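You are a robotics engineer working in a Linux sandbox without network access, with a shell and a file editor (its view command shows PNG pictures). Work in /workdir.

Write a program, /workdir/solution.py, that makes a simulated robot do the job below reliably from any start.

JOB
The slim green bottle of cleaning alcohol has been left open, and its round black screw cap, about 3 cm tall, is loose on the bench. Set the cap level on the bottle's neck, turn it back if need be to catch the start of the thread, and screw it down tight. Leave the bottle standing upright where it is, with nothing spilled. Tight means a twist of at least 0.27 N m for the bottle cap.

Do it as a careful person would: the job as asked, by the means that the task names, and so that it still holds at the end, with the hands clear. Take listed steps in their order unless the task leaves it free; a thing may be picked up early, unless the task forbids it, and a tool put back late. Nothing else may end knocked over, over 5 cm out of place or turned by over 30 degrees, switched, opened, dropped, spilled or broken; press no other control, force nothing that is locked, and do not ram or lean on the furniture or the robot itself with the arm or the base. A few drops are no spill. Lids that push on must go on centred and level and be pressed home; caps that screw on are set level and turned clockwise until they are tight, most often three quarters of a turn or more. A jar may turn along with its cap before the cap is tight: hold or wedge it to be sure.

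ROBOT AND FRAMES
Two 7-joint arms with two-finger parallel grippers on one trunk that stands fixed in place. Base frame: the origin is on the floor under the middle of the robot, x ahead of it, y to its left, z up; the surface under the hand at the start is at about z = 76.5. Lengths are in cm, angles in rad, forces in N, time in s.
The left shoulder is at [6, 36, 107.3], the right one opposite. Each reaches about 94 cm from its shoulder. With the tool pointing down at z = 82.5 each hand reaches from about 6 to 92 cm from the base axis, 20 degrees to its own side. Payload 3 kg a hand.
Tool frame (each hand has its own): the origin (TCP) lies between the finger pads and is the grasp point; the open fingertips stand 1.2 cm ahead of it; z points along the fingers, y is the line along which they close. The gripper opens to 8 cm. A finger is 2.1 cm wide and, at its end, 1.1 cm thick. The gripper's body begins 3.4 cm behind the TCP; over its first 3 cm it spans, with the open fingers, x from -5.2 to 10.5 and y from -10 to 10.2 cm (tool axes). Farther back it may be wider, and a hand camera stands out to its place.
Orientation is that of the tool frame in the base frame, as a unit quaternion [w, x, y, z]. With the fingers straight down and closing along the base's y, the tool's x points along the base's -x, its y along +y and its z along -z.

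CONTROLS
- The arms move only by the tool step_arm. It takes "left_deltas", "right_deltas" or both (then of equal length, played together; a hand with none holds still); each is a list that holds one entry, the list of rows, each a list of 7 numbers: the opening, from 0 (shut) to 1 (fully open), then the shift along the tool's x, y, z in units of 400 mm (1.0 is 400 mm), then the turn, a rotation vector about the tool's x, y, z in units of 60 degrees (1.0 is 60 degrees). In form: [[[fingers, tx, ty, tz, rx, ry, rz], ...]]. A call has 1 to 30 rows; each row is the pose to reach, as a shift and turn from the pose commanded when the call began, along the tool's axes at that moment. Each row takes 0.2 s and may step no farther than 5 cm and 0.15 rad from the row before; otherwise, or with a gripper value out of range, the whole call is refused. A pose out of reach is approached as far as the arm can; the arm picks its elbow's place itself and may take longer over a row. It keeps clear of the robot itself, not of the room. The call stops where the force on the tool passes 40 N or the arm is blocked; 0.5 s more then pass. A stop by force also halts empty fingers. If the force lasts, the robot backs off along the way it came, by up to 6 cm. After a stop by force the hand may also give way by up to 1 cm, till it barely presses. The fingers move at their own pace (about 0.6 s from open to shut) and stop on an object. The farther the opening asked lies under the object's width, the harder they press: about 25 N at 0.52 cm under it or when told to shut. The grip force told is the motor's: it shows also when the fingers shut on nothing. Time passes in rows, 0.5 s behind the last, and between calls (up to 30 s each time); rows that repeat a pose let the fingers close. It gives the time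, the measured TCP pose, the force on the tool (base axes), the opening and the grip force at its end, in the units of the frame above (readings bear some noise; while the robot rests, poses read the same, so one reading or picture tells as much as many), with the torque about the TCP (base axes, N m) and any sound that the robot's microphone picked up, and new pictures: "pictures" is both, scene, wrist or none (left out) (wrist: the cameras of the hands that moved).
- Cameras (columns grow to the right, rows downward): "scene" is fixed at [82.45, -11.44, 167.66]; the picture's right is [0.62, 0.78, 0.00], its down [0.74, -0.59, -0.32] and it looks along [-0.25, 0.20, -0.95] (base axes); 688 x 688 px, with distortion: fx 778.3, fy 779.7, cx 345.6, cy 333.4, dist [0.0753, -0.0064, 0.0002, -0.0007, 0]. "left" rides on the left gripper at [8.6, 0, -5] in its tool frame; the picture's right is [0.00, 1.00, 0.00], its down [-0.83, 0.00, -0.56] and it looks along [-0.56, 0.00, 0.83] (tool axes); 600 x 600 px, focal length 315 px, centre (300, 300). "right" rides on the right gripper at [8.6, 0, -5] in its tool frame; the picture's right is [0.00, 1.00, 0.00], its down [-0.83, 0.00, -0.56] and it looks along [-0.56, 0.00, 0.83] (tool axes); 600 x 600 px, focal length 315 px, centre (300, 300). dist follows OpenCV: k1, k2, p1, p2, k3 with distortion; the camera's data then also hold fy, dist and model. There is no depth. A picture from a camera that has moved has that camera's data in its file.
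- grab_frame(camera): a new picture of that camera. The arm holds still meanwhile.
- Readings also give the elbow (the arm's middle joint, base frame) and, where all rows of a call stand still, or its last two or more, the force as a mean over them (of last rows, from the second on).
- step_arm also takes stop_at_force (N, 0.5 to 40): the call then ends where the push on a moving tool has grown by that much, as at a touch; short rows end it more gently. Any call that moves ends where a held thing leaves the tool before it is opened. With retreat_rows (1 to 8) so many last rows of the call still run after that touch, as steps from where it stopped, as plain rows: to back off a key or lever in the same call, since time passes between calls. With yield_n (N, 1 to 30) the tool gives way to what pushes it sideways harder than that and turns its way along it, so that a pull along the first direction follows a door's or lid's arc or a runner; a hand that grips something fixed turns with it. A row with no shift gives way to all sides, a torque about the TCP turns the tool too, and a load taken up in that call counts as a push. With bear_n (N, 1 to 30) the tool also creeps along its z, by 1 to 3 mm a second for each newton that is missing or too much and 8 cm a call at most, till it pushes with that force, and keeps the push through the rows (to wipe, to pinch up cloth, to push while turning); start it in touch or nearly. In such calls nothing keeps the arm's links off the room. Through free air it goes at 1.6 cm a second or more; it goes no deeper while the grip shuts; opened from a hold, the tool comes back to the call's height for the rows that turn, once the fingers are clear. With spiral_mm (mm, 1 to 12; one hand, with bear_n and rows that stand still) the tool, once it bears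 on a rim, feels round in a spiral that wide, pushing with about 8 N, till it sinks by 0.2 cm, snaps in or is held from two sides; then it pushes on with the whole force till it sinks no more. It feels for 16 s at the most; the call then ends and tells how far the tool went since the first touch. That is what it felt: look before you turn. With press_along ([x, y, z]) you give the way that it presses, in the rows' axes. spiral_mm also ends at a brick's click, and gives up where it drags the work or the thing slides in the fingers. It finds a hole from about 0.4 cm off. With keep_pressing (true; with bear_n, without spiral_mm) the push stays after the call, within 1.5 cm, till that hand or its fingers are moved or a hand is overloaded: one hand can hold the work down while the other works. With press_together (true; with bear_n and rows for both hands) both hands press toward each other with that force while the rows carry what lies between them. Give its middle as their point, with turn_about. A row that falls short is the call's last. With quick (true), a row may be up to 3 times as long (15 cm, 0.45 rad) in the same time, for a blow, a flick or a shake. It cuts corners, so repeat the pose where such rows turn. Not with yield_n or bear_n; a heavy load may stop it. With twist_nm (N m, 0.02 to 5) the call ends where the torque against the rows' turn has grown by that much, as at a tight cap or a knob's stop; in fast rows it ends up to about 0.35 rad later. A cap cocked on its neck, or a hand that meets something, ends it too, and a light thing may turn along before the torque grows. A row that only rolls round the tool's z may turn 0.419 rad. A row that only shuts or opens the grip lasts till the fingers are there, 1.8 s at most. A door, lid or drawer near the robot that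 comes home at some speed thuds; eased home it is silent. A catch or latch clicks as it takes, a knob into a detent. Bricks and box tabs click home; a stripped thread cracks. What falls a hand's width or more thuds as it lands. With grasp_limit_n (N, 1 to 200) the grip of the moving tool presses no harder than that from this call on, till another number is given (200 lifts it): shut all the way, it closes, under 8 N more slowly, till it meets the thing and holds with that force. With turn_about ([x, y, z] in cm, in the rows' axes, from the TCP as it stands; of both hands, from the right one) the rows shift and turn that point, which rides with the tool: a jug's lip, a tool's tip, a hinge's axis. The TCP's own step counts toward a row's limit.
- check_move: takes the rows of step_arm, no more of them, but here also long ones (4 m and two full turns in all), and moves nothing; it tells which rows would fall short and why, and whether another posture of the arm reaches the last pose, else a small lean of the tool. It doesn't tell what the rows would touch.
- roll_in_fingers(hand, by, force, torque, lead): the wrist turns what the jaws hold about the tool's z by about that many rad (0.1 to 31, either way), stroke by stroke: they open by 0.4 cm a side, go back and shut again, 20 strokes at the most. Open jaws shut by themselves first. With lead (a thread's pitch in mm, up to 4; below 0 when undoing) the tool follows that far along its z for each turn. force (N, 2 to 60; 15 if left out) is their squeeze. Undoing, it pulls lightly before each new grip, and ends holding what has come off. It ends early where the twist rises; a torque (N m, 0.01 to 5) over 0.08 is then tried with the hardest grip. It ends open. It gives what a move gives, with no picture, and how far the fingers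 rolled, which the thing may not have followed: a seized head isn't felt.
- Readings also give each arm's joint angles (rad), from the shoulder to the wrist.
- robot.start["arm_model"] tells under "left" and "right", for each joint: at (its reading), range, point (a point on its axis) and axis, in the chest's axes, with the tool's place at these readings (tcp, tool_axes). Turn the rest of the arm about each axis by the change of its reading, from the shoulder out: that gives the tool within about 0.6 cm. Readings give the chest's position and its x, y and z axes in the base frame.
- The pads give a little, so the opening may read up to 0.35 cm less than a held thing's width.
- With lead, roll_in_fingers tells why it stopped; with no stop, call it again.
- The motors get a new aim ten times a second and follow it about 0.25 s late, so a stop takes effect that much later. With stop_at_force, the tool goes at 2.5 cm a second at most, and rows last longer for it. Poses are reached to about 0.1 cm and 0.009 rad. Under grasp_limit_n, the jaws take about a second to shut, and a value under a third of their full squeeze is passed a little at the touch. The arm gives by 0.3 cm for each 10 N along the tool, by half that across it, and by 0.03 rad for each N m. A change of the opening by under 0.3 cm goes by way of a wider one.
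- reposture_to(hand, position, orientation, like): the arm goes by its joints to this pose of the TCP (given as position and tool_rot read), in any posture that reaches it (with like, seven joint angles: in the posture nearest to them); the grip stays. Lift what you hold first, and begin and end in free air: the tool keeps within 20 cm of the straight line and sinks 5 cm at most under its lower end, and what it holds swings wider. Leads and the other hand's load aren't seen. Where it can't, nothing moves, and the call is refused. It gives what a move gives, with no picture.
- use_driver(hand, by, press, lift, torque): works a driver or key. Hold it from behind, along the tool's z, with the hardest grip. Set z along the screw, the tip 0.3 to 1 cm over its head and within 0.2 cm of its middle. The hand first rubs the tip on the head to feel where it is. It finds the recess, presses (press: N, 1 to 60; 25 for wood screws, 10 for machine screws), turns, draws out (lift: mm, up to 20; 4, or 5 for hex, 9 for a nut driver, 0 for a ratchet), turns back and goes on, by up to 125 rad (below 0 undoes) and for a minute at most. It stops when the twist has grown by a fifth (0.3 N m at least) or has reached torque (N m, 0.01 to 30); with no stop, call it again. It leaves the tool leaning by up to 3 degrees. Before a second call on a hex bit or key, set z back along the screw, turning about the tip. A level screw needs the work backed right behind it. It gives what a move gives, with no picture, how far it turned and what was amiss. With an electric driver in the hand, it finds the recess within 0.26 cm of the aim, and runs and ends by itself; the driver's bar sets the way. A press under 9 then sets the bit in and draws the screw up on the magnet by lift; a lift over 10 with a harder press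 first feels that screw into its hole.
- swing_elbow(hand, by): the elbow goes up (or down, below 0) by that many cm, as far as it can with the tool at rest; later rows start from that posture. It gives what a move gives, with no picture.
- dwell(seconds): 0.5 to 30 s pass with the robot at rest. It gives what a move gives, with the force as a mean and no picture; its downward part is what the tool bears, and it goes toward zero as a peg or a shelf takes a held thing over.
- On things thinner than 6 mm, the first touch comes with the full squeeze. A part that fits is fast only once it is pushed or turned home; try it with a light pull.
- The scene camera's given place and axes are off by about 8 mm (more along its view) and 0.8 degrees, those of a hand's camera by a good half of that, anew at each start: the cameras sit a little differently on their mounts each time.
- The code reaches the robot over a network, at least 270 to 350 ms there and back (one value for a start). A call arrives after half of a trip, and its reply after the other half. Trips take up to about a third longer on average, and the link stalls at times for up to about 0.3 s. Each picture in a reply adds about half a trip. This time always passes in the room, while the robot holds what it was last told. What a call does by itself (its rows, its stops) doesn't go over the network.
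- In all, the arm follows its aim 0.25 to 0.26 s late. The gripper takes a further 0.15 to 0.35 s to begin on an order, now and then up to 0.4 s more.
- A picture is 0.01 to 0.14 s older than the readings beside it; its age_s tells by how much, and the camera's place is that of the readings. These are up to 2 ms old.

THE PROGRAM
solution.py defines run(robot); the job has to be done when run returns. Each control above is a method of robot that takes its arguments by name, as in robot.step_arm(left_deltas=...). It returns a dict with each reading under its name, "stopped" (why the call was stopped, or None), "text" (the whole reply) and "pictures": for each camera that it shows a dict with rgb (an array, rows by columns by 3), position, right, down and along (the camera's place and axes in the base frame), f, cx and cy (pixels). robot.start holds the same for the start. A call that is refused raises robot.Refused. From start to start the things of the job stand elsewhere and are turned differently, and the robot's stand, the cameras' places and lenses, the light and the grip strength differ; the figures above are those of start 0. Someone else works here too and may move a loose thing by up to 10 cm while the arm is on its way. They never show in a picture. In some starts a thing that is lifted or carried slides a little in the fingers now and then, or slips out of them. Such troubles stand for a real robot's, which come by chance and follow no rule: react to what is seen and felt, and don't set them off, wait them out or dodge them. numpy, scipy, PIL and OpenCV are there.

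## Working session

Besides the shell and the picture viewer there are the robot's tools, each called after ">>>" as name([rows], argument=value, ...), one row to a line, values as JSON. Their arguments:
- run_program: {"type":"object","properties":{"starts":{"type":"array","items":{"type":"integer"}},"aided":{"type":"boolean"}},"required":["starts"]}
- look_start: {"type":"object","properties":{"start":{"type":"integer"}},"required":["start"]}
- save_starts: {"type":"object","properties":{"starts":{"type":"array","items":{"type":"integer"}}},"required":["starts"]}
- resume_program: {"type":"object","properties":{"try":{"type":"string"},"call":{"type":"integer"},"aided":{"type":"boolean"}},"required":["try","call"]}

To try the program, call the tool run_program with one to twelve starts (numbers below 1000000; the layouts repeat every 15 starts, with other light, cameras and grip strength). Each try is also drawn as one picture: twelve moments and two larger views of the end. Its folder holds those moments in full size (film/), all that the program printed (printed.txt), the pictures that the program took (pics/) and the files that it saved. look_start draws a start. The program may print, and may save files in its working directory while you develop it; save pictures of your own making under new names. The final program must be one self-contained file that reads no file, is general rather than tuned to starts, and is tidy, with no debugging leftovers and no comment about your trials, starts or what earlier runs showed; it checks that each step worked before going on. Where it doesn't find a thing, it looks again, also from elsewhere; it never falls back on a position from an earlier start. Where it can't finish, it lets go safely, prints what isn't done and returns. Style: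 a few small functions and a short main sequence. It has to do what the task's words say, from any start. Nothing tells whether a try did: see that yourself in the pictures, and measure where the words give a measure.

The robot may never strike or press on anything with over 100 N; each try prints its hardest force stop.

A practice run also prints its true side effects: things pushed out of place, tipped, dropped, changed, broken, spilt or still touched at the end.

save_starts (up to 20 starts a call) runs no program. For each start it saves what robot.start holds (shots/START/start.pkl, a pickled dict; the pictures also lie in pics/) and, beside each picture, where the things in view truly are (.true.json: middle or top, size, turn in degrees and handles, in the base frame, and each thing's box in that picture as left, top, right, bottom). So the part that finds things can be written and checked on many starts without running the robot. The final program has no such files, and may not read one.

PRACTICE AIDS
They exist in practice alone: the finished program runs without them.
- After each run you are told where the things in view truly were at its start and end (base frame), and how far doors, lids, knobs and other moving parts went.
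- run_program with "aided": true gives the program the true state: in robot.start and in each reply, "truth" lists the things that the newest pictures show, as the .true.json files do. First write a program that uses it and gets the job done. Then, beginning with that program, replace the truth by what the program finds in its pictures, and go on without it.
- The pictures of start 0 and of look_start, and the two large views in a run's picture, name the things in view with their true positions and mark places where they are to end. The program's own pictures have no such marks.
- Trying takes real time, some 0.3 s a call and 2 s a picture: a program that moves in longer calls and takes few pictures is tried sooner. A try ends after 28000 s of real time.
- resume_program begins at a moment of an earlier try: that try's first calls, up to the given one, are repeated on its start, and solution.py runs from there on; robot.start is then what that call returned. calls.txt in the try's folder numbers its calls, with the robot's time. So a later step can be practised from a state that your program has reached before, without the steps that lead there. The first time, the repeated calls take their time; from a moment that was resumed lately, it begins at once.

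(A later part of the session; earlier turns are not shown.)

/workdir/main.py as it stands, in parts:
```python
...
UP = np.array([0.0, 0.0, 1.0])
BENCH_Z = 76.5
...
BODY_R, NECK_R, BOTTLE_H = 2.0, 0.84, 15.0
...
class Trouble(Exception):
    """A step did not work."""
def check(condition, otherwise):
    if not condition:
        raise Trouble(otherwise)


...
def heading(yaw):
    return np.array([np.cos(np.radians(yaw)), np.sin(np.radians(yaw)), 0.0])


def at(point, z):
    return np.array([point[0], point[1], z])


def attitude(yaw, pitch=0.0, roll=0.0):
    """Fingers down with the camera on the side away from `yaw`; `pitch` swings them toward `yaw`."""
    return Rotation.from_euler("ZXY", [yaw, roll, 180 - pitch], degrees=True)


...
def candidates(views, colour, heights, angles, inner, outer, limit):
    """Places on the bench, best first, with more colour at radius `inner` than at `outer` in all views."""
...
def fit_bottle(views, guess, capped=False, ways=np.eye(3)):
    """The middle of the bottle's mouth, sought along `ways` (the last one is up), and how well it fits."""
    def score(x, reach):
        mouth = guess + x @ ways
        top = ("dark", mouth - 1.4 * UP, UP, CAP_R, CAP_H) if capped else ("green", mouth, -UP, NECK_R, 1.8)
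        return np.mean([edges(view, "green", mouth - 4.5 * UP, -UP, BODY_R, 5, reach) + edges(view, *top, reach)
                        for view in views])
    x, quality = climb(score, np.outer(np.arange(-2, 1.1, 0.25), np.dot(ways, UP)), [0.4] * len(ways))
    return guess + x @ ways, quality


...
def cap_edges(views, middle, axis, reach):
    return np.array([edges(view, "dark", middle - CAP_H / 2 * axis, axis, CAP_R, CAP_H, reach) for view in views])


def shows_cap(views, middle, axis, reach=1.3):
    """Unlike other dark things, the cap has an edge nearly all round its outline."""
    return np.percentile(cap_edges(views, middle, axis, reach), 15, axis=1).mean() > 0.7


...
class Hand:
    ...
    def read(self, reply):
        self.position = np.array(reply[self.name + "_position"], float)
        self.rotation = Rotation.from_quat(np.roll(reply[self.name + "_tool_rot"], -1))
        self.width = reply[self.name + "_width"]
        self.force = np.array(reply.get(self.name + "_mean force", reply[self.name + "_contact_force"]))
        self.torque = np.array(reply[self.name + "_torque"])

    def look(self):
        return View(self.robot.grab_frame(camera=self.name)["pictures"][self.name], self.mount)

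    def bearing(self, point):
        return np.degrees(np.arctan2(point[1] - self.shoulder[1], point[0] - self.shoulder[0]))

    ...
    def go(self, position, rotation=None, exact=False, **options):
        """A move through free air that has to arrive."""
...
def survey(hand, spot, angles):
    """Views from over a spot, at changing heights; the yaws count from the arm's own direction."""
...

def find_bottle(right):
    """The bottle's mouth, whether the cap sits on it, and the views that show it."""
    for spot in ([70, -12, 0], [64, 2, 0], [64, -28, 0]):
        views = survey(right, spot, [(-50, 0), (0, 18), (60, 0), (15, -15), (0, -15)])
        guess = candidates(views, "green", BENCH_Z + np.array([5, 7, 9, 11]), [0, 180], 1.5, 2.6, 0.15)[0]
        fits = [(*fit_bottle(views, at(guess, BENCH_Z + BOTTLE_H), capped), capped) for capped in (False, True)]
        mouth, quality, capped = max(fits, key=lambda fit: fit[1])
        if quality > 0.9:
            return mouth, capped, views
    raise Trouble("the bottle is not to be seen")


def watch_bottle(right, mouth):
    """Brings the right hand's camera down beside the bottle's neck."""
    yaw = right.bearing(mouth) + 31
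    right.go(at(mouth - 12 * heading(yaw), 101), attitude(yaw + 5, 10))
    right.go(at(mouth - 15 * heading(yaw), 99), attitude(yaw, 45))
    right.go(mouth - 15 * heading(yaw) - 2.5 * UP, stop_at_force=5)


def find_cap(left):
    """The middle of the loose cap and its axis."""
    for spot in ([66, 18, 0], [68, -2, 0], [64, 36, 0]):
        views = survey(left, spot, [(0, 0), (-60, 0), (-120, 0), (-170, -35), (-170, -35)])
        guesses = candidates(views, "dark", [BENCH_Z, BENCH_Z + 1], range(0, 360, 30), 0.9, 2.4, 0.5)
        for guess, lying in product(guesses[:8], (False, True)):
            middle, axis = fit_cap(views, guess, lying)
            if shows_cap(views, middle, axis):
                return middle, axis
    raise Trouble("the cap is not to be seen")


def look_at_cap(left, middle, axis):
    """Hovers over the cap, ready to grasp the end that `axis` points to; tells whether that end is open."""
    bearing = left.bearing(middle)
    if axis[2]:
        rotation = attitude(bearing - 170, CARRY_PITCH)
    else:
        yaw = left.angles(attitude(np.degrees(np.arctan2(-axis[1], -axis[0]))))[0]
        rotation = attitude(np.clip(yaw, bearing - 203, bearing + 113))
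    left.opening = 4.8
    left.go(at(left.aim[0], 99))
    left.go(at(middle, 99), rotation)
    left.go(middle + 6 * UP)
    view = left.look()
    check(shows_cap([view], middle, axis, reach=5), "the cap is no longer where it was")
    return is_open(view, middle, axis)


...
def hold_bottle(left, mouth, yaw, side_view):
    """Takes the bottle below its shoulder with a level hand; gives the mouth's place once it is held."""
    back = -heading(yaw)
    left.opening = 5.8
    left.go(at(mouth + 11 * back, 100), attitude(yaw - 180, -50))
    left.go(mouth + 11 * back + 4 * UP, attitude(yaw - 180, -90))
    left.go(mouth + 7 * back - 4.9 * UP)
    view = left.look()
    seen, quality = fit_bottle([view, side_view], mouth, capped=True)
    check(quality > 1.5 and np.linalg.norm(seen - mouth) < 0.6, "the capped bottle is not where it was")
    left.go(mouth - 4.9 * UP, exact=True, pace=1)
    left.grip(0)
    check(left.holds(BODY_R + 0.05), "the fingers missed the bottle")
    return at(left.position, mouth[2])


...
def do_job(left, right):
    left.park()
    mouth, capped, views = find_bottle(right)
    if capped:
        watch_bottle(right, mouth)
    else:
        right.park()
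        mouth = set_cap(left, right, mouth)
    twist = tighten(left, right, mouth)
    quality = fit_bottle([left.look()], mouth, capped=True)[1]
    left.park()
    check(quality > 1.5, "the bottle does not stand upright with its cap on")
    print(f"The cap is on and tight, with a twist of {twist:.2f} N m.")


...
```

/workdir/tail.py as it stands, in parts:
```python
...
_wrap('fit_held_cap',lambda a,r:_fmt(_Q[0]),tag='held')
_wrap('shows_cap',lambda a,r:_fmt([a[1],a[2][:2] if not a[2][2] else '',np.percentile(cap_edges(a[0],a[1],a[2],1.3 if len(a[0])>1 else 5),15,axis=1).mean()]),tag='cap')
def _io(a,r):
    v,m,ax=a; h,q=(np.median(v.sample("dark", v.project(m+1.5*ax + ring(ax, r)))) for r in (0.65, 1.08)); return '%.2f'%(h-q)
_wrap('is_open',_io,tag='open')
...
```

View /workdir/v/a.png

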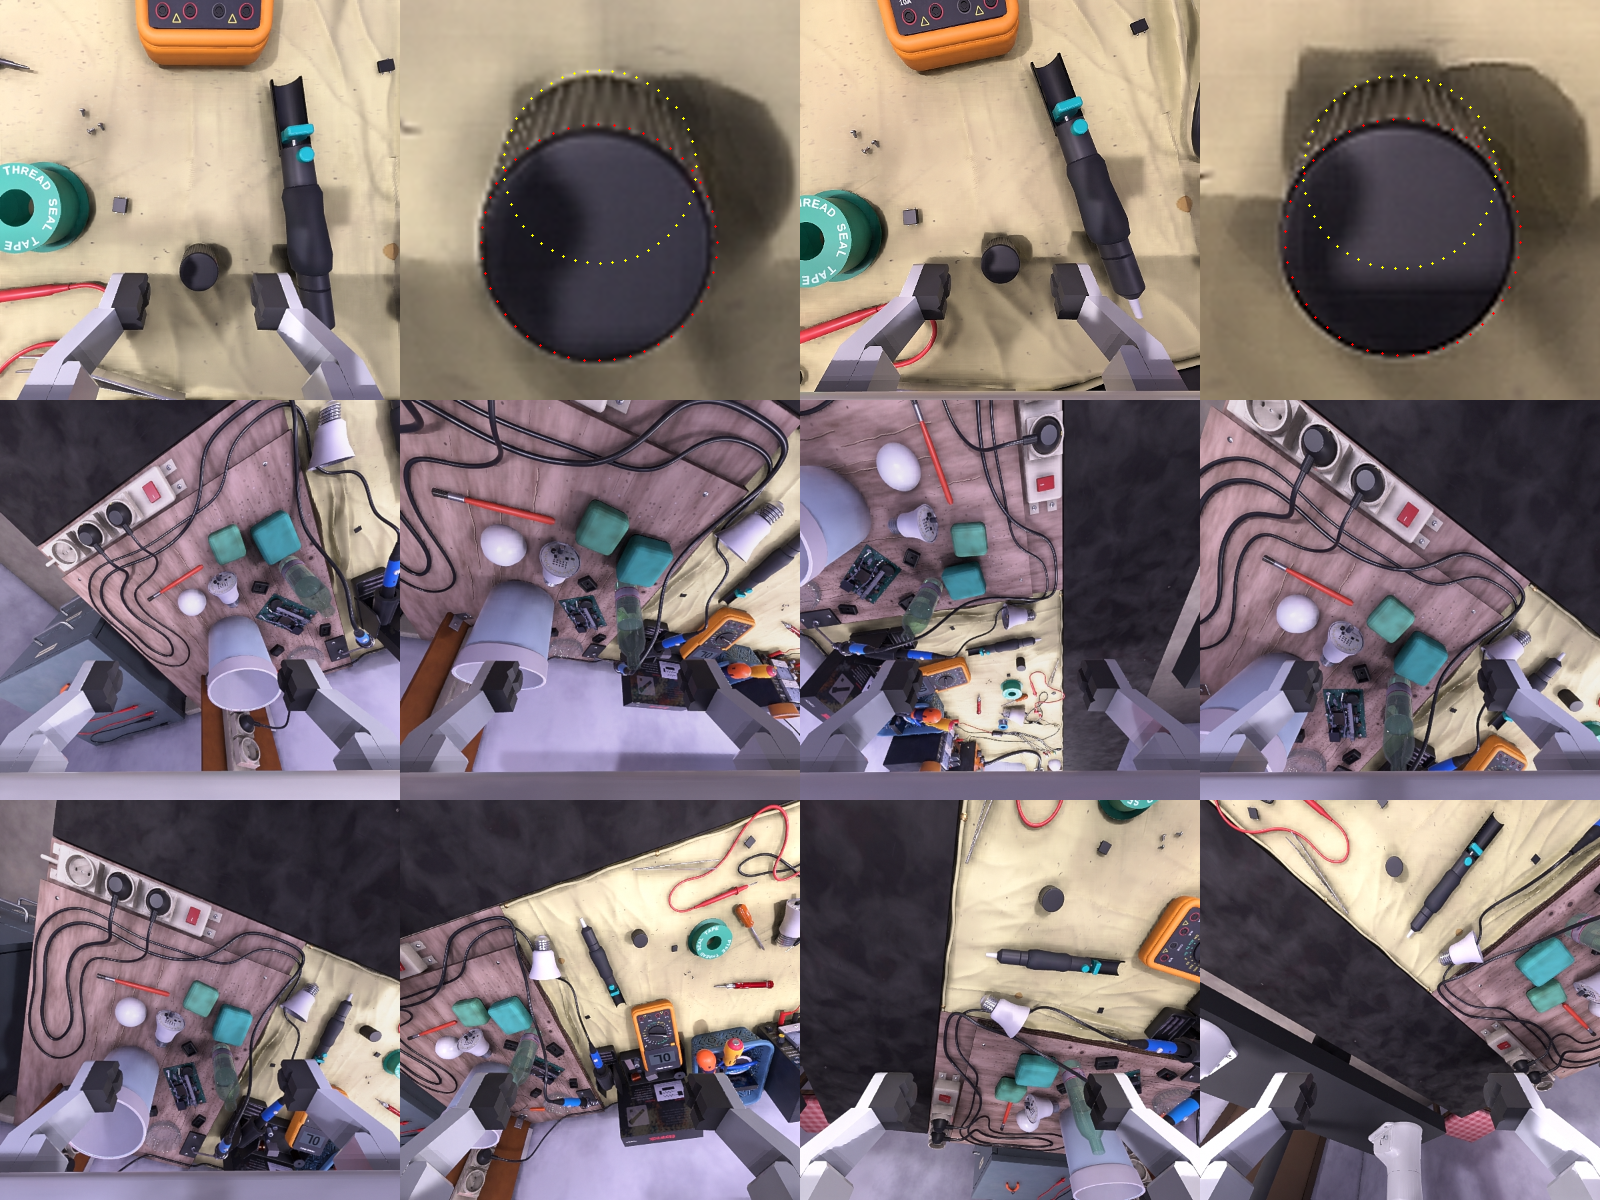

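```bash
cd /workdir && python - <<'EOF'
s=open('main.py').read()
a=s.index('def find_bottle('); b=s.index('def find_cap(')
s=s[:a]+'''def find_bottle(right):
    """Roughly where the bottle's mouth is."""
    for spot in ([72, -10, 0], [66, 4, 0], [66, -28, 0]):
        views = survey(right, spot, [(-50, 0), (0, 18), (60, 0), (15, -15), (0, -15)])
        guess = candidates(views, "green", BENCH_Z + np.array([5, 7, 9, 11]), [0, 180], 1.5, 2.6, 0.15)[0]
        mouth, quality = fit_bottle(views, at(guess, BENCH_Z + BOTTLE_H))
        if quality > 0.7:
            return at(mouth, BENCH_Z + BOTTLE_H)
    raise Trouble("the bottle is not to be seen")


def watch_bottle(right, mouth):
    """Brings the right hand's camera down beside the neck; gives the mouth and whether the cap is on it."""
    yaw = right.bearing(mouth) + 31
    right.go(at(mouth - 12 * heading(yaw), 101), attitude(yaw + 5, 10))
    right.go(at(mouth - 15 * heading(yaw), 99), attitude(yaw, 45))
    right.go(mouth - 15 * heading(yaw) - 2.5 * UP, stop_at_force=5)
    views, ways = [right.look()], np.array([heading(yaw + 90), UP])
    fits = [(*fit_bottle(views, mouth, capped, ways), capped) for capped in (False, True)]
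    mouth, quality, capped = max(fits, key=lambda fit: fit[1])
    check(quality > 1.0, "the bottle is no longer where it was")
    return mouth, capped


'''+s[b:]
s=s.replace("np.outer(np.arange(-2, 1.1, 0.25), np.dot(ways, UP))","np.outer(np.arange(-1, 1.1, 0.25), np.dot(ways, UP))")
s=s.replace('''def shows_cap(views, middle, axis, reach=1.3):''','''def shows_cap(views, middle, axis):''').replace("cap_edges(views, middle, axis, reach), 15,","cap_edges(views, middle, axis, 1.3), 15,")
s=s.replace('''check(shows_cap([view], middle, axis, reach=5), "the cap is no longer where it was")''','''check(np.median(cap_edges([view], middle, axis, 5)) > 0.7, "the cap is no longer where it was")''')
s=s.replace('''    left.go(mouth - 4.9 * UP, exact=True, pace=1)
''','''    left.go(seen - 4.9 * UP, exact=True, pace=1)
''').replace("    return at(left.position, mouth[2])","    return at(left.position, seen[2])")
s=s.replace('''    mouth, capped, views = find_bottle(right)
    if capped:
        watch_bottle(right, mouth)
    else:
''','''    mouth, capped = watch_bottle(right, find_bottle(right))
    if not capped:
''')
open('main.py','w').write(s)
s=open('tail.py').read()
s=s.replace("1.3 if len(a[0])>1 else 5","1.3").replace("return '%.2f'%(h-q)","return '%.2f med %.2f'%(h-q,np.median(cap_edges([v],m,ax,5)))")
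open('tail.py','w').write(s)
EOF
cat main.py tail.py > solution.py && python -c "import solution"
```

```text
(no output)
```

>>> run_program(starts=[8,4])

```text
start 8: the program ran to its end; ended at 226 s after 127 calls; force stops 0; side effects: none; picture: runs/022_start8/film.png
truly, at the start (base frame, cm): alcohol bottle middle [81.8, -2.7, 84.0], turned -164.0 degrees; short stand iron plug middle [58.7, -23.0, 80.1], turned 90.0 degrees; iron strip switch middle [58.6, -17.5, 78.1], turned to -12.0 degrees (shut -12.0, open 12.0); spring stand iron plug middle [58.7, -29.0, 80.1], turned 90.0 degrees; tweezers middle [57.9, 32.2, 75.5], turned 76.0 degrees; tweezer leaf middle [58.2, 30.9, 75.4], turned to -0.0 degrees (shut 0.0, open 4.0); bottle cap middle [67.0, 25.0, 76.5], turned -90.0 degrees; empty bulb housing middle [65.0, 7.8, 76.9], turned 71.0 degrees; desoldering pump middle [70.7, 17.5, 76.3], turned -173.0 degrees; worn green sponge middle [71.8, -11.2, 78.0]; spring stand iron cord middle [72.1, -19.8, 78.0]; pump release button middle [74.6, 17.9, 77.5], slid to -0.0 (shut 0.0, open 0.3); red probe lead middle [60.5, 41.2, 75.3]; red test probe middle [64.4, 39.6, 75.5], turned 97.0 degrees
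truly, at the end (base frame, cm): alcohol bottle middle [81.6, -2.6, 84.0], turned -168.0 degrees; spring stand iron plug middle [58.7, -29.0, 80.1], turned 90.0 degrees; short stand iron plug middle [58.7, -23.0, 80.1], turned 90.0 degrees; tweezers middle [57.9, 32.2, 75.5], turned 76.0 degrees; tweezer leaf middle [58.2, 30.9, 75.4], turned to -0.0 degrees (shut 0.0, open 4.0); red probe lead middle [60.5, 41.2, 75.3]; driver chip middle [58.3, 43.0, 75.1], turned -50.0 degrees; red test probe middle [64.4, 39.6, 75.5], turned 97.0 degrees; thread seal tape spool middle [71.1, 37.0, 76.3], turned -90.0 degrees; amber screwdriver middle [71.4, 44.3, 75.7], turned -151.0 degrees; iron strip switch middle [58.6, -17.5, 78.1], turned to -12.0 degrees (shut -12.0, open 12.0); bridge rectifier middle [71.2, 31.0, 75.2], turned -98.0 degrees; faulty led board middle [68.7, 51.2, 77.8], turned -104.0 degrees; black probe lead middle [64.7, 51.9, 75.4]; red probe plug middle [64.5, 52.4, 75.4], turned -98.0 degrees; spring stand iron cord middle [72.1, -19.8, 78.0]
truly, parts that move: iron strip switch turns from -12 (shut) to 12 (open) degrees: -12 at the start, -12 to -12 on the way, -12 at the end; tweezer leaf turns from 0 (shut) to 4 (open) degrees: -0 at the start, -0 to -0 on the way, -0 at the end; pump release button slides from 0 (shut) to 3 (open) mm: -0 at the start, -0 to -0 on the way, -0 at the end; spring stand iron heat wheel turns from 0 (shut) to 270 (open) degrees: 162 at the start, 162 to 162 on the way, 162 at the end; pump plunger slides from 0 (shut) to 40 (open) mm: 38 at the start, 38 to 38 on the way, 38 at the end; short stand iron heat wheel turns from 0 (shut) to 270 (open) degrees: 162 at the start, 162 to 162 on the way, 162 at the end; multimeter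 dial turns from 0 (shut) to 345 (open) degrees: 345 at the start, 345 to 345 on the way, 345 at the end
The cap is on and tight, with a twist of 0.38 N m.
cal [ 0.    0.15 -0.62] [-0.15  0.02  0.37] | B [82.11 -2.54 91.44] 1.56 | B [82.04 -2.48 91.36] 1.96 | B [82.   -2.46 91.75] 0.93 | cal [-0.11 -0.15  0.15] [ 0.04  0.14 -0.15] | cap [67.02 25.02 76.3 ]  1.43 | open -0.09 med 1.38 | B [82.05 -2.49 91.53] 1.99 | B [82.1  -2.53 90.01] 1.25 | top [81.8  -2.65  2.08] 1.48 | held [ 0.    2.03 -0.02] 2.39 | B [81.9  -2.69 91.5 ] 1.94 | taps: calls 6 offset [-0.02 -0.03 -1.24] | B [81.93 -2.51 91.49] 2.61 | turn 150 deg, max free 3, last -1 -1 -2 4 1 1 2 3 2 5 | turn 115 deg, max free 4, last -2 1 0 0 18 23 26 34 38 38 | B [81.78 -2.48 91.16] 2.56
maxF 5 grip 25.5 []

start 4: the program ran to its end; ended at 259 s after 148 calls; force stops 0; side effects: none; picture: runs/022_start4/film.png
truly, at the start (base frame, cm): alcohol bottle middle [71.3, -12.7, 84.0], turned -72.0 degrees; short stand iron plug middle [48.7, -33.0, 80.1], turned 90.0 degrees; spring stand iron cord middle [62.1, -29.8, 78.0]; worn green sponge middle [61.8, -21.2, 78.0]; iron strip switch middle [48.6, -27.5, 78.1], turned to -12.0 degrees (shut -12.0, open 12.0); spare led board middle [67.0, -25.1, 79.3], turned -93.0 degrees; spring stand iron plug middle [48.7, -39.0, 80.1], turned 90.0 degrees; short stand iron cord middle [63.1, -31.3, 77.1]; bottle cap middle [57.0, 15.0, 76.5], turned -90.0 degrees; flux brush middle [64.1, -33.9, 77.0], turned -85.0 degrees; spare led bulb middle [70.9, -25.3, 78.4], turned -93.0 degrees; spare bulb diffuser middle [69.5, -33.0, 78.3], turned -90.0 degrees; teal sponge middle [64.7, -13.6, 78.3]; thread seal tape spool middle [61.1, 27.0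, 76.3], turned -90.0 degrees; bridge rectifier middle [61.2, 21.0, 75.2], turned -98.0 degrees; tweezer leaf middle [48.2, 20.9, 75.4], turned to -0.0 degrees (shut 0.0, open 4.0)
truly, at the end (base frame, cm): alcohol bottle middle [71.4, -12.7, 84.0], turned -76.0 degrees; short stand iron plug middle [48.7, -33.0, 80.1], turned 90.0 degrees; spring stand iron plug middle [48.7, -39.0, 80.1], turned 90.0 degrees; faulty led board middle [58.7, 41.2, 77.8], turned -104.0 degrees; spring stand iron cord middle [62.1, -29.8, 78.0]; faulty led bulb middle [62.5, 40.2, 76.9], turned -104.0 degrees; iron strip switch middle [48.6, -27.5, 78.1], turned to -12.0 degrees (shut -12.0, open 12.0); short stand iron cord middle [63.1, -31.3, 77.1]; flux brush middle [64.1, -33.9, 77.0], turned -85.0 degrees; amber screwdriver middle [61.4, 34.3, 75.7], turned -151.0 degrees; black probe lead middle [54.7, 41.9, 75.4]; spare bulb diffuser middle [69.5, -33.0, 78.3], turned -90.0 degrees; red probe plug middle [54.5, 42.4, 75.4], turned -98.0 degrees; red test probe middle [54.4, 29.6, 75.5], turned 97.0 degrees; spare led board middle [67.0, -25.1, 79.3], turned -93.0 degrees; thread seal tape spool middle [61.1, 27.0, 76.3], turned -90.0 degrees
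truly, parts that move: iron strip switch turns from -12 (shut) to 12 (open) degrees: -12 at the start, -12 to -12 on the way, -12 at the end; tweezer leaf turns from 0 (shut) to 4 (open) degrees: -0 at the start, -0 to -0 on the way, -0 at the end; spring stand iron heat wheel turns from 0 (shut) to 270 (open) degrees: 162 at the start, 162 to 162 on the way, 162 at the end; short stand iron heat wheel turns from 0 (shut) to 270 (open) degrees: 162 at the start, 162 to 162 on the way, 162 at the end; multimeter dial turns from 0 (shut) to 345 (open) degrees: 345 at the start, 345 to 345 on the way, 345 at the end; pump release button slides from 0 (shut) to 3 (open) mm: -0 at the start, -0 to -0 on the way, -0 at the end; multimeter power button slides from 0 (shut) to 2 (open) mm: -0 at the start, -0 to -0 on the way, -0 at the end; pump plunger slides from 0 (shut) to 40 (open) mm: 38 at the start, 38 to 38 on the way, 38 at the end
The cap is on and tight, with a twist of 0.41 N m.
cal [-0.11  0.02  0.77] [0.27 0.31 0.07] | B [ 71.22 -12.72  91.62] 1.30 | B [ 71.24 -12.73  91.53] 1.99 | B [ 71.27 -12.75  91.8 ] 0.96 | cal [-0.05  0.34  0.14] [0.64 0.12 0.06] | cap [57.01 14.96 76.28]  1.82 | open 0.13 med 2.10 | B [ 71.22 -12.71  91.5 ] 2.00 | B [ 71.26 -12.74  91.74] 0.96 | top [ 71.32 -12.74   2.05] 1.54 | held [ 0.15  1.98 -0.01] 2.38 | B [ 71.24 -12.69  91.5 ] 2.01 | taps: calls 14 offset [-0.08 -0.17  0.34] | held [ 0.18  1.99 -0.01] 2.33 | B [ 71.25 -12.7   91.53] 2.00 | taps: calls 9 offset [-0.01  0.03 -1.25] | B [ 71.29 -12.59  91.49] 2.74 | turn 150 deg, max free 6, last -1 1 2 1 2 2 2 -3 1 -2 | turn 118 deg, max free 4, last 2 1 1 19 21 26 30 32 41 41 | B [ 71.51 -12.67  91.15] 2.69
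maxF 7 grip 30.6 []
```

View /workdir/runs/022_start8/film.png

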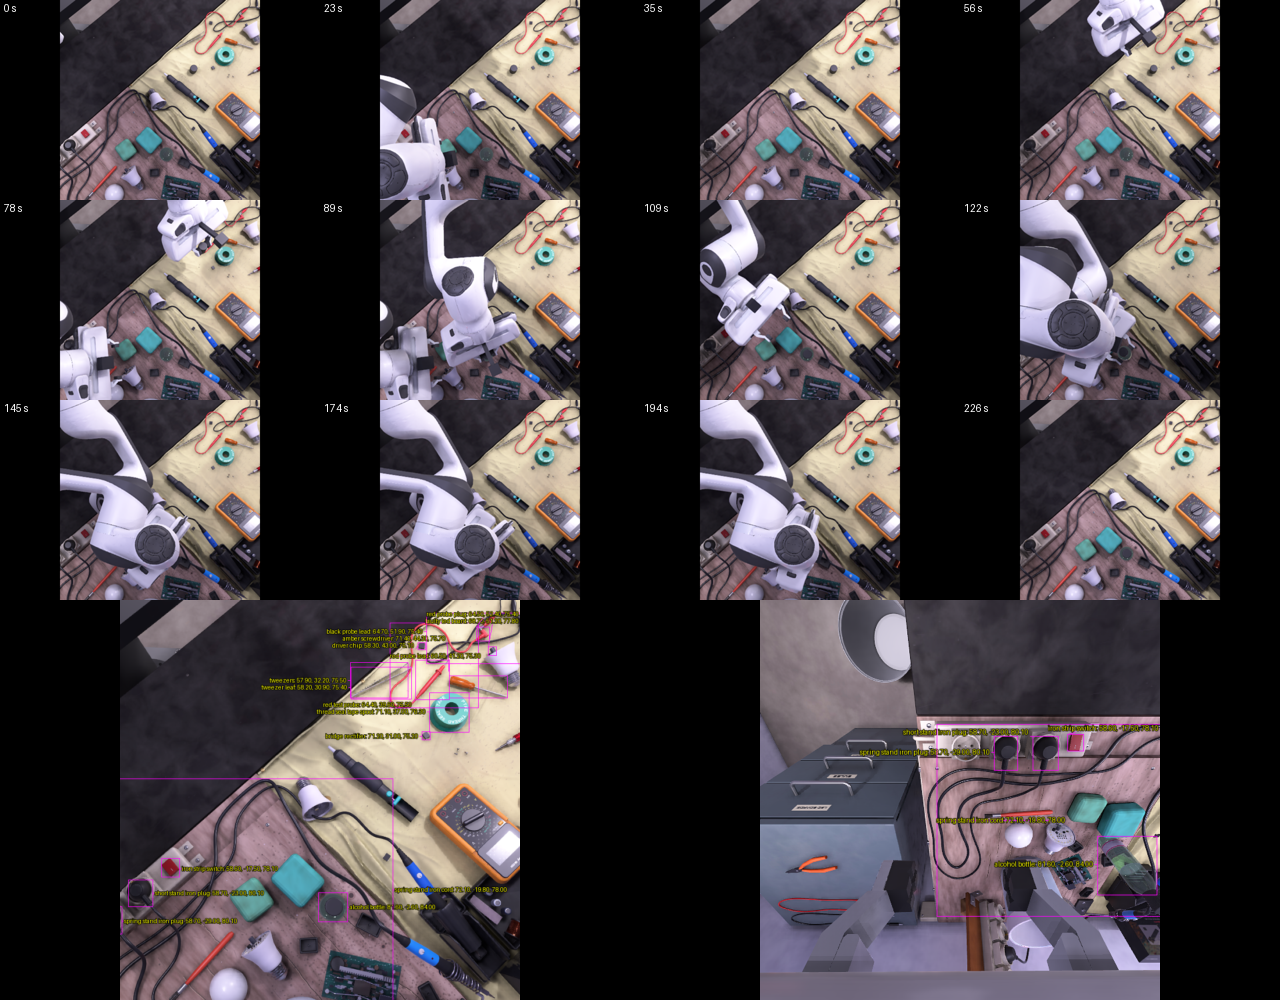

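```bash
cd /workdir && grep -n "" runs/022_start4/log.txt | sed -n '48,110p' | cut -c1-190
```

```text
48:90.8 l [ 71.34 -12.91  93.6 ] [-209.  -35.   -0.] w2.41 g29.5 F[-0.12  0.6   4.23] T[ 0.07  0.02 -0.04] J[ 0.4  0.8  0.3  1.4 -0.7  0.4 -2.5] oF[0.0, 0.0, -0.1]  
49:92.2 l [ 71.39 -12.86  93.81] [-209.  -35.   -0.] w2.41 g30.2 F[ 0.05 -0.06  0.12] T[-0.02  0.    0.02] J[ 0.4  0.8  0.3  1.4 -0.7  0.4 -2.5] oF[0.3, -0.6, 0.4]  
50:94.0 l [ 71.41 -13.    93.6 ] [-209.  -35.   -0.] w2.41 g29.7 F[0.14 0.32 4.61] T[ 0.03  0.04 -0.01] J[ 0.4  0.8  0.3  1.4 -0.7  0.4 -2.5] oF[-0.2, -0.5, -0.2]  
51:95.5 l [ 71.4  -12.99  93.8 ] [-209.  -35.   -0.] w2.41 g30.4 F[-0.45 -0.13 -0.14] T[-0.04  0.02 -0.01] J[ 0.4  0.8  0.3  1.4 -0.7  0.4 -2.5] oF[0.0, 0.1, 0.0]  
52:97.3 l [ 71.5  -12.93  93.61] [-209.  -35.   -0.] w2.41 g29.6 F[-0.25  0.76  4.68] T[0.01 0.05 0.01] J[ 0.4  0.8  0.3  1.4 -0.7  0.4 -2.5] oF[-0.4, 0.1, 0.3]  
53:98.7 l [ 71.47 -12.91  93.8 ] [-209.  -35.   -0.] w2.41 g29.6 F[0.18 0.21 0.02] T[-0.03 -0.01 -0.03] J[ 0.4  0.8  0.3  1.4 -0.7  0.4 -2.5] oF[-1.1, 0.2, -0.7]  
54:100.5 l [ 71.27 -12.97  93.6 ] [-209.  -35.   -0.] w2.41 g30.2 F[0.51 0.66 4.63] T[ 0.06 -0.02  0.  ] J[ 0.4  0.8  0.3  1.5 -0.7  0.4 -2.5] oF[0.0, 0.6, -0.2]  
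55:102.0 l [ 71.22 -12.96  93.82] [-209.  -35.   -0.] w2.41 g30.2 F[-0.07  0.19  0.1 ] T[ 0.    0.02 -0.01] J[ 0.4  0.8  0.3  1.5 -0.7  0.4 -2.5] oF[-0.5, 0.7, -0.2]  
56:103.8 l [ 71.42 -13.03  93.58] [-209.  -35.   -0.] w2.41 g30.2 F[-0.02  0.95  4.93] T[ 0.08  0.05 -0.02] J[ 0.4  0.8  0.3  1.4 -0.7  0.4 -2.5] oF[0.2, -0.5, 0.1]  
57:105.2 l [ 71.5  -12.94  93.81] [-209.  -35.   -0.] w2.41 g30.1 F[-0.22 -0.17 -0.17] T[-0.01  0.02  0.03] J[ 0.4  0.8  0.3  1.4 -0.7  0.4 -2.5] oF[0.1, 0.8, -1.3]  
58:107.0 l [ 71.44 -12.88  93.6 ] [-209.  -35.   -0.] w2.41 g30.4 F[-0.24  0.64  4.31] T[ 0.02  0.08 -0.01] J[ 0.4  0.8  0.3  1.4 -0.7  0.4 -2.5] oF[0.2, -0.1, -0.5]  
59:108.5 l [ 71.29 -12.93  93.82] [-209.  -35.   -0.] w2.41 g29.7 F[-0.22 -0.2  -0.07] T[ 0.03 -0.01 -0.02] J[ 0.4  0.8  0.3  1.5 -0.7  0.4 -2.5] oF[-0.3, 0.2, -0.9]  
60:109.6 l [ 71.32 -12.96  95.56] [-209.  -35.   -0.] w2.41 g30.3 F[-0.2  0.8  0.3] T[0.   0.05 0.01] J[ 0.4  0.8  0.3  1.5 -0.7  0.4 -2.5] oF[-0.3, 1.1, -0.3]  
61:111.0 l [ 71.29 -12.76  95.59] [-209.  -35.   -0.] w2.41 g30.1 F[-0.07  0.43  0.07] T[-0.01  0.01  0.  ] J[ 0.4  0.8  0.3  1.5 -0.7  0.4 -2.5] oF[-0.2, 0.0, -0.1]  
62:## fit_held_cap [ 0.18  1.99 -0.01] 2.33
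63:## fit_bottle [ 71.25 -12.7   91.53] 2.00
64:113.7 l [ 71.38 -12.73  93.62] [-209.  -35.    0.] w2.41 g30.1 F[-0.22  0.29  4.14] T[-0.05  0.03 -0.01] J[ 0.4  0.8  0.3  1.5 -0.7  0.4 -2.5] oF[-0.3, -1.1, 0.6]  
65:115.1 l [ 71.36 -12.7   93.86] [-209.  -35.   -0.] w2.41 g29.8 F[ 0.03  0.08 -0.18] T[-0.01  0.01  0.01] J[ 0.4  0.8  0.3  1.5 -0.7  0.4 -2.5] oF[0.6, 0.5, 0.4]  
66:117.0 l [ 71.3  -12.77  93.37] [-209.  -35.   -0.] w2.41 g29.9 F[0.14 0.05 1.29] T[0.03 0.04 0.01] J[ 0.4  0.8  0.3  1.5 -0.7  0.4 -2.5] oF[0.2, -0.4, 0.5]  
67:118.4 l [ 71.32 -12.76  93.11] [-209.  -35.   -0.] w2.41 g29.9 F[-0.09  0.11 -0.17] T[ 0.03 -0.02  0.01] J[ 0.4  0.8  0.3  1.5 -0.7  0.4 -2.5] oF[0.8, 0.1, -0.1]  
68:119.8 l [ 71.38 -12.68  92.92] [-209.  -35.   -0.] w2.41 g30.3 F[-0.19 -0.22  0.19] T[-0.03 -0.02  0.  ] J[ 0.4  0.8  0.3  1.5 -0.7  0.3 -2.5] oF[0.2, 0.2, -0.4]  
69:121.2 l [ 71.39 -12.69  92.64] [-209.  -35.   -0.] w2.41 g30.4 F[-0.11 -0.35 -0.05] T[0.01 0.   0.01] J[ 0.4  0.8  0.3  1.5 -0.7  0.3 -2.5] oF[0.1, 0.1, 0.5]  
70:122.7 l [ 71.34 -12.74  92.38] [-209.  -35.   -0.] w2.41 g30.3 F[ 0.19 -0.02  0.08] T[0.01 0.02 0.01] J[ 0.4  0.8  0.3  1.5 -0.8  0.3 -2.5] oF[0.7, 0.4, -0.6]  
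71:124.1 l [ 71.35 -12.71  92.27] [-209.  -35.   -0.] w2.41 g30.2 F[0.44 0.49 1.53] T[ 0.    0.   -0.01] J[ 0.4  0.8  0.3  1.5 -0.8  0.3 -2.5] oF[0.7, -0.1, 0.5]  
72:125.6 l [ 71.4  -12.76  92.27] [-209.  -35.   -0.] w2.41 g30.3 F[-0.71  1.16  7.33] T[ 0.1   0.16 -0.01] J[ 0.4  0.8  0.3  1.4 -0.8  0.3 -2.5] oF[-0.4, -1.0, 0.7]  
73:127.5 l [ 71.37 -12.74  92.27] [-209.  -35.   -0.] w5.0 g0.1 F[-0.07 -0.16  0.61] T[-0.01 -0.02 -0.01] J[ 0.4  0.8  0.3  1.4 -0.8  0.3 -2.5] oF[0.7, 0.2, 0.3]  
74:128.9 l [ 71.43 -12.6   99.33] [-209.  -35.   -0.] w5.0 g0.0 F[ 0.   0.1 -0.5] T[-0.01  0.04  0.  ] J[ 0.3  0.7  0.4  1.5 -0.7  0.4 -2.6] oF[0.1, 0.6, 0.0]  
75:131.2 r [ 61.63 -24.37  99.87] [50. 45.  0.] w8.01 g0.0 F[ 0.3  0.7 -0.7] T[ 0.03 -0.03 -0.02] J[-0.6  0.   0.8  2.4  1.3  0.5 -1.9] oF[-0.6, -0.7, -0.6]  
76:134.1 r [ 55.96 -36.12 105.4 ] [ 0. -0. -0.] w8.01 g0.1 F[ 0.2 -0.2  0. ] T[0.02 0.01 0.02] J[-1.  -0.2  1.   2.3  0.2  1.  -0.2] oF[0.8, -0.6, 0.5]  
77:136.1 l [ 60.22 -12.83  99.94] [-181.  -50.    0.] w5.81 g0.0 F[0.5 0.2 0.3] T[0.07 0.   0.01] J[ 0.8  0.5 -0.1  1.8 -1.2  0.6 -1.4] oF[-0.1, 0.2, -0.7]  
78:138.3 l [ 60.43 -12.52  95.45] [-181.  -90.   -0.] w5.81 g0.0 F[ 0.9 -0.1 -0.3] T[-0.01 -0.03 -0.02] J[ 1.1  0.6 -0.3  1.8 -2.   1.1 -0.5] oF[0.9, 0.0, -0.4]  
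79:139.9 l [ 64.24 -12.69  86.77] [-181.  -90.   -0.] w5.81 g0.0 F[-0.4  0.   1. ] T[0.   0.01 0.  ] J[ 1.1  0.9 -0.2  1.6 -2.1  1.1 -0.4] oF[0.1, -0.2, 0.4]  
80:## fit_bottle [ 71.29 -12.59  91.49] 2.74
81:143.2 l [ 71.23 -12.44  86.48] [-181.  -90.   -0.] w5.81 g0.1 F[-0.1  0.6 -0.7] T[-0.01 -0.04 -0.01] J[ 1.   1.  -0.3  1.4 -2.1  1.  -0.5] oF[-0.6, 0.1, 0.0]  
82:144.7 l [ 71.33 -12.7   86.62] [-181.  -90.   -0.] w5.81 g0.0 F[ 0.11  0.04 -0.1 ] T[-0.02 -0.01 -0.01] J[ 1.   1.  -0.3  1.4 -2.1  1.  -0.5] oF[-0.4, -0.1, 0.0]  
83:146.4 l [ 71.34 -12.7   86.64] [-181.  -90.   -0.] w4.0 g30.3 F[-0.07  0.1   0.  ] T[ 0.01 -0.02  0.02] J[ 1.   1.  -0.3  1.4 -2.1  1.  -0.5] oF[-0.2, 0.2, -1.1]  
84:147.4 l [ 71.34 -12.7   86.64] [-181.  -90.   -0.] w4.0 g30.1 F[-0.36 -0.34  0.24] T[-0.01  0.06  0.01] J[ 1.   1.  -0.3  1.4 -2.1  1.  -0.5] oF[-0.2, 0.4, -0.3]  
85:150.7 r [ 65.81 -14.68 103.58] [21. -0. -0.] w4.4 g0.1 F[0.3 0.  1.1] T[ 0.   -0.03  0.  ] J[-0.5  0.5  1.   1.8 -0.5  1.2  0.3] oF[-0.2, 0.1, 0.2]  
86:152.3 r [ 71.41 -12.57  96.2 ] [21. -0.  0.] w4.4 g0.1 F[-0.3  0.  -0.4] T[-0.04 -0.04  0.  ] J[-0.3  0.8  0.9  1.5 -0.6  1.1  0.3] oF[-0.8, -0.1, 0.2]  
87:155.3 r [ 71.31 -12.88  92.56] [21. -0. -0.] w4.4 g0.0 F[ 0.8 -0.3 -0.2] T[-0.01  0.02 -0.01] J[-0.3  0.8  0.8  1.6 -0.6  1.1  0.3] oF[0.0, -0.6, -0.5]  
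88:156.8 r [ 71.29 -12.63  92.5 ] [21. -0. -0.] w4.4 g0.0 F[ 0.16  0.29 -0.26] T[0.   0.   0.02] J[-0.3  0.8  0.8  1.6 -0.6  1.1  0.3] oF[-0.6, 0.6, -0.2]  
89:158.8 r [ 71.3  -12.68  92.52] [21. -0. -0.] w2.39 g29.6 F[ 0.12 -0.87  0.31] T[0.01 0.01 0.01] J[-0.3  0.8  0.8  1.6 -0.6  1.1  0.3] oF[0.7, 2.0, 0.5]  
90:160.4 r [ 71.34 -12.64  92.51] [11. -0. -0.] w2.39 g29.7 F[ 0.2 -2.8  0.3] T[0.01 0.02 0.  ] J[-0.3  0.8  0.8  1.6 -0.6  1.1  0.5] oF[-0.2, 3.3, -0.2]  
91:162.0 r [ 71.32 -12.65  92.52] [ 1. -0. -0.] w2.39 g30.0 F[-0.1 -2.7  0. ] T[-0.03  0.01  0.06] J[-0.3  0.8  0.8  1.6 -0.6  1.1  0.6] oF[-0.6, 2.0, 0.4]  
92:163.7 r [ 71.4  -12.61  92.52] [-8.  0. -0.] w2.39 g29.6 F[-0.7 -2.7 -0.9] T[-0.03  0.01  0.04] J[-0.2  0.8  0.8  1.6 -0.6  1.1  0.8] oF[1.9, 3.3, 0.5]  
93:165.3 r [ 71.34 -12.65  92.49] [-19.   0.  -0.] w2.39 g30.6 F[ 0.5 -3.3  0.7] T[-0.03  0.03 -0.01] J[-0.2  0.7  0.7  1.6 -0.5  1.   1. ] oF[0.2, 3.2, 0.4]  
94:166.9 r [ 71.32 -12.65  92.47] [-29.   0.   0.] w2.39 g30.1 F[ 0.5 -3.6  0.3] T[-0.04  0.04 -0.02] J[-0.2  0.7  0.7  1.6 -0.5  1.   1.1] oF[-0.9, 3.3, 1.2]  
95:168.7 r [ 71.32 -12.56  92.52] [-28.   0.   0.] w3.8 g0.0 F[ 0.6  -0.67 -0.27] T[0.   0.04 0.  ] J[-0.2  0.7  0.7  1.6 -0.5  1.   1.1] oF[-0.4, 0.0, 0.1]  
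96:171.1 r [ 71.36 -12.61  92.6 ] [22.  0. -0.] w3.8 g0.0 F[ 0.  -0.3  0.9] T[-0.02  0.01  0.  ] J[-0.3  0.8  0.8  1.6 -0.6  1.1  0.3] oF[0.0, 0.7, 0.0]  
97:172.7 r [ 71.34 -12.63  92.64] [21.  0. -0.] w2.38 g30.2 F[ 0.72 -1.02  0.12] T[-0.04 -0.01 -0.01] J[-0.3  0.8  0.8  1.6 -0.6  1.1  0.3] oF[-1.3, 2.4, -0.1]  
98:174.3 r [ 71.29 -12.61  92.67] [12.  0. -0.] w2.38 g30.1 F[ 2.2 -3.3  0.8] T[-0.03 -0.04 -0.01] J[-0.3  0.8  0.8  1.6 -0.6  1.1  0.5] oF[-1.2, 2.6, 0.3]  
99:176.0 r [ 71.36 -12.61  92.63] [ 1.  0. -0.] w2.38 g29.8 F[ 0.9 -3.4 -0.8] T[-0.06  0.    0.01] J[-0.3  0.8  0.8  1.6 -0.6  1.1  0.6] oF[-1.1, 3.8, 0.7]  
100:177.6 r [ 71.33 -12.66  92.62] [-8.  0.  0.] w2.38 g30.0 F[ 0.8 -2.   0.2] T[-0.07 -0.02  0.02] J[-0.2  0.7  0.7  1.6 -0.6  1.   0.8] oF[-0.7, 1.4, -0.1]  
101:179.2 r [ 71.32 -12.65  92.61] [-19.   0.   0.] w2.38 g30.4 F[ 0.4 -2.9  0.8] T[-0.01 -0.05  0.01] J[-0.2  0.7  0.7  1.6 -0.5  1.   1. ] oF[-2.0, 3.4, -0.4]  
102:180.9 r [ 71.35 -12.65  92.59] [-29.   0.   0.] w2.38 g29.8 F[ 1.7 -2.8  0.1] T[-0.06 -0.1   0.02] J[-0.2  0.7  0.7  1.6 -0.5  1.   1.1] oF[-1.1, 3.4, -0.3]  
103:182.3 r [ 71.33 -12.51  92.61] [-29.   0.   0.] w3.82 g0.1 F[ 0.31 -1.23 -0.26] T[-0.01  0.02  0.01] J[-0.2  0.7  0.7  1.6 -0.5  1.   1.1] oF[-0.6, 0.4, 0.5]  
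104:184.7 r [ 71.29 -12.5   92.63] [22.  0.  0.] w3.82 g0.0 F[-0.7  0.8  0.4] T[-0.05 -0.05  0.02] J[-0.3  0.8  0.8  1.6 -0.6  1.1  0.3] oF[-1.3, 0.7, 0.1]  
105:186.1 r [ 71.37 -12.64  92.62] [21.  0. -0.] w2.39 g29.8 F[ 0.33 -1.13  0.37] T[-0.02 -0.03 -0.03] J[-0.3  0.8  0.8  1.6 -0.6  1.1  0.3] oF[0.1, 1.2, -1.1]  
106:187.8 r [ 71.35 -12.65  92.61] [11.  0.  0.] w2.39 g30.6 F[ 0.7 -2.2 -1. ] T[-0.03 -0.01  0.02] J[-0.3  0.8  0.8  1.6 -0.6  1.1  0.5] oF[-0.2, 2.3, 0.1]  
107:189.6 r [ 71.33 -12.66  92.6 ] [ 1.  0. -0.] w2.39 g29.8 F[ 1.7 -1.5  2.5] T[0.01 0.   0.02] J[-0.3  0.8  0.8  1.6 -0.6  1.   0.6] oF[-0.9, 3.0, 0.5]  
108:191.2 r [ 71.35 -12.67  92.59] [-9.  0.  0.] w2.39 g30.0 F[ 1.6 -1.5  0.2] T[ 0.03 -0.07 -0.03] J[-0.2  0.7  0.7  1.6 -0.6  1.   0.8] oF[-0.7, 2.4, 1.0]  
109:192.9 r [ 71.33 -12.69  92.58] [-19.   0.   0.] w2.39 g30.1 F[ 2.3 -1.9  0.5] T[-0.03 -0.02  0.01] J[-0.2  0.7  0.7  1.6 -0.5  1.   1. ] oF[-2.5, 1.3, -0.1]  
110:194.6 r [ 71.32 -12.68  92.57] [-29.   0.   0.] w2.39 g30.1 F[ 2.4 -3.1  0.8] T[-0.04 -0.12 -0.02] J[-0.2  0.7  0.7  1.6 -0.5  1.   1.1] oF[-2.5, 1.5, -0.2]  
```

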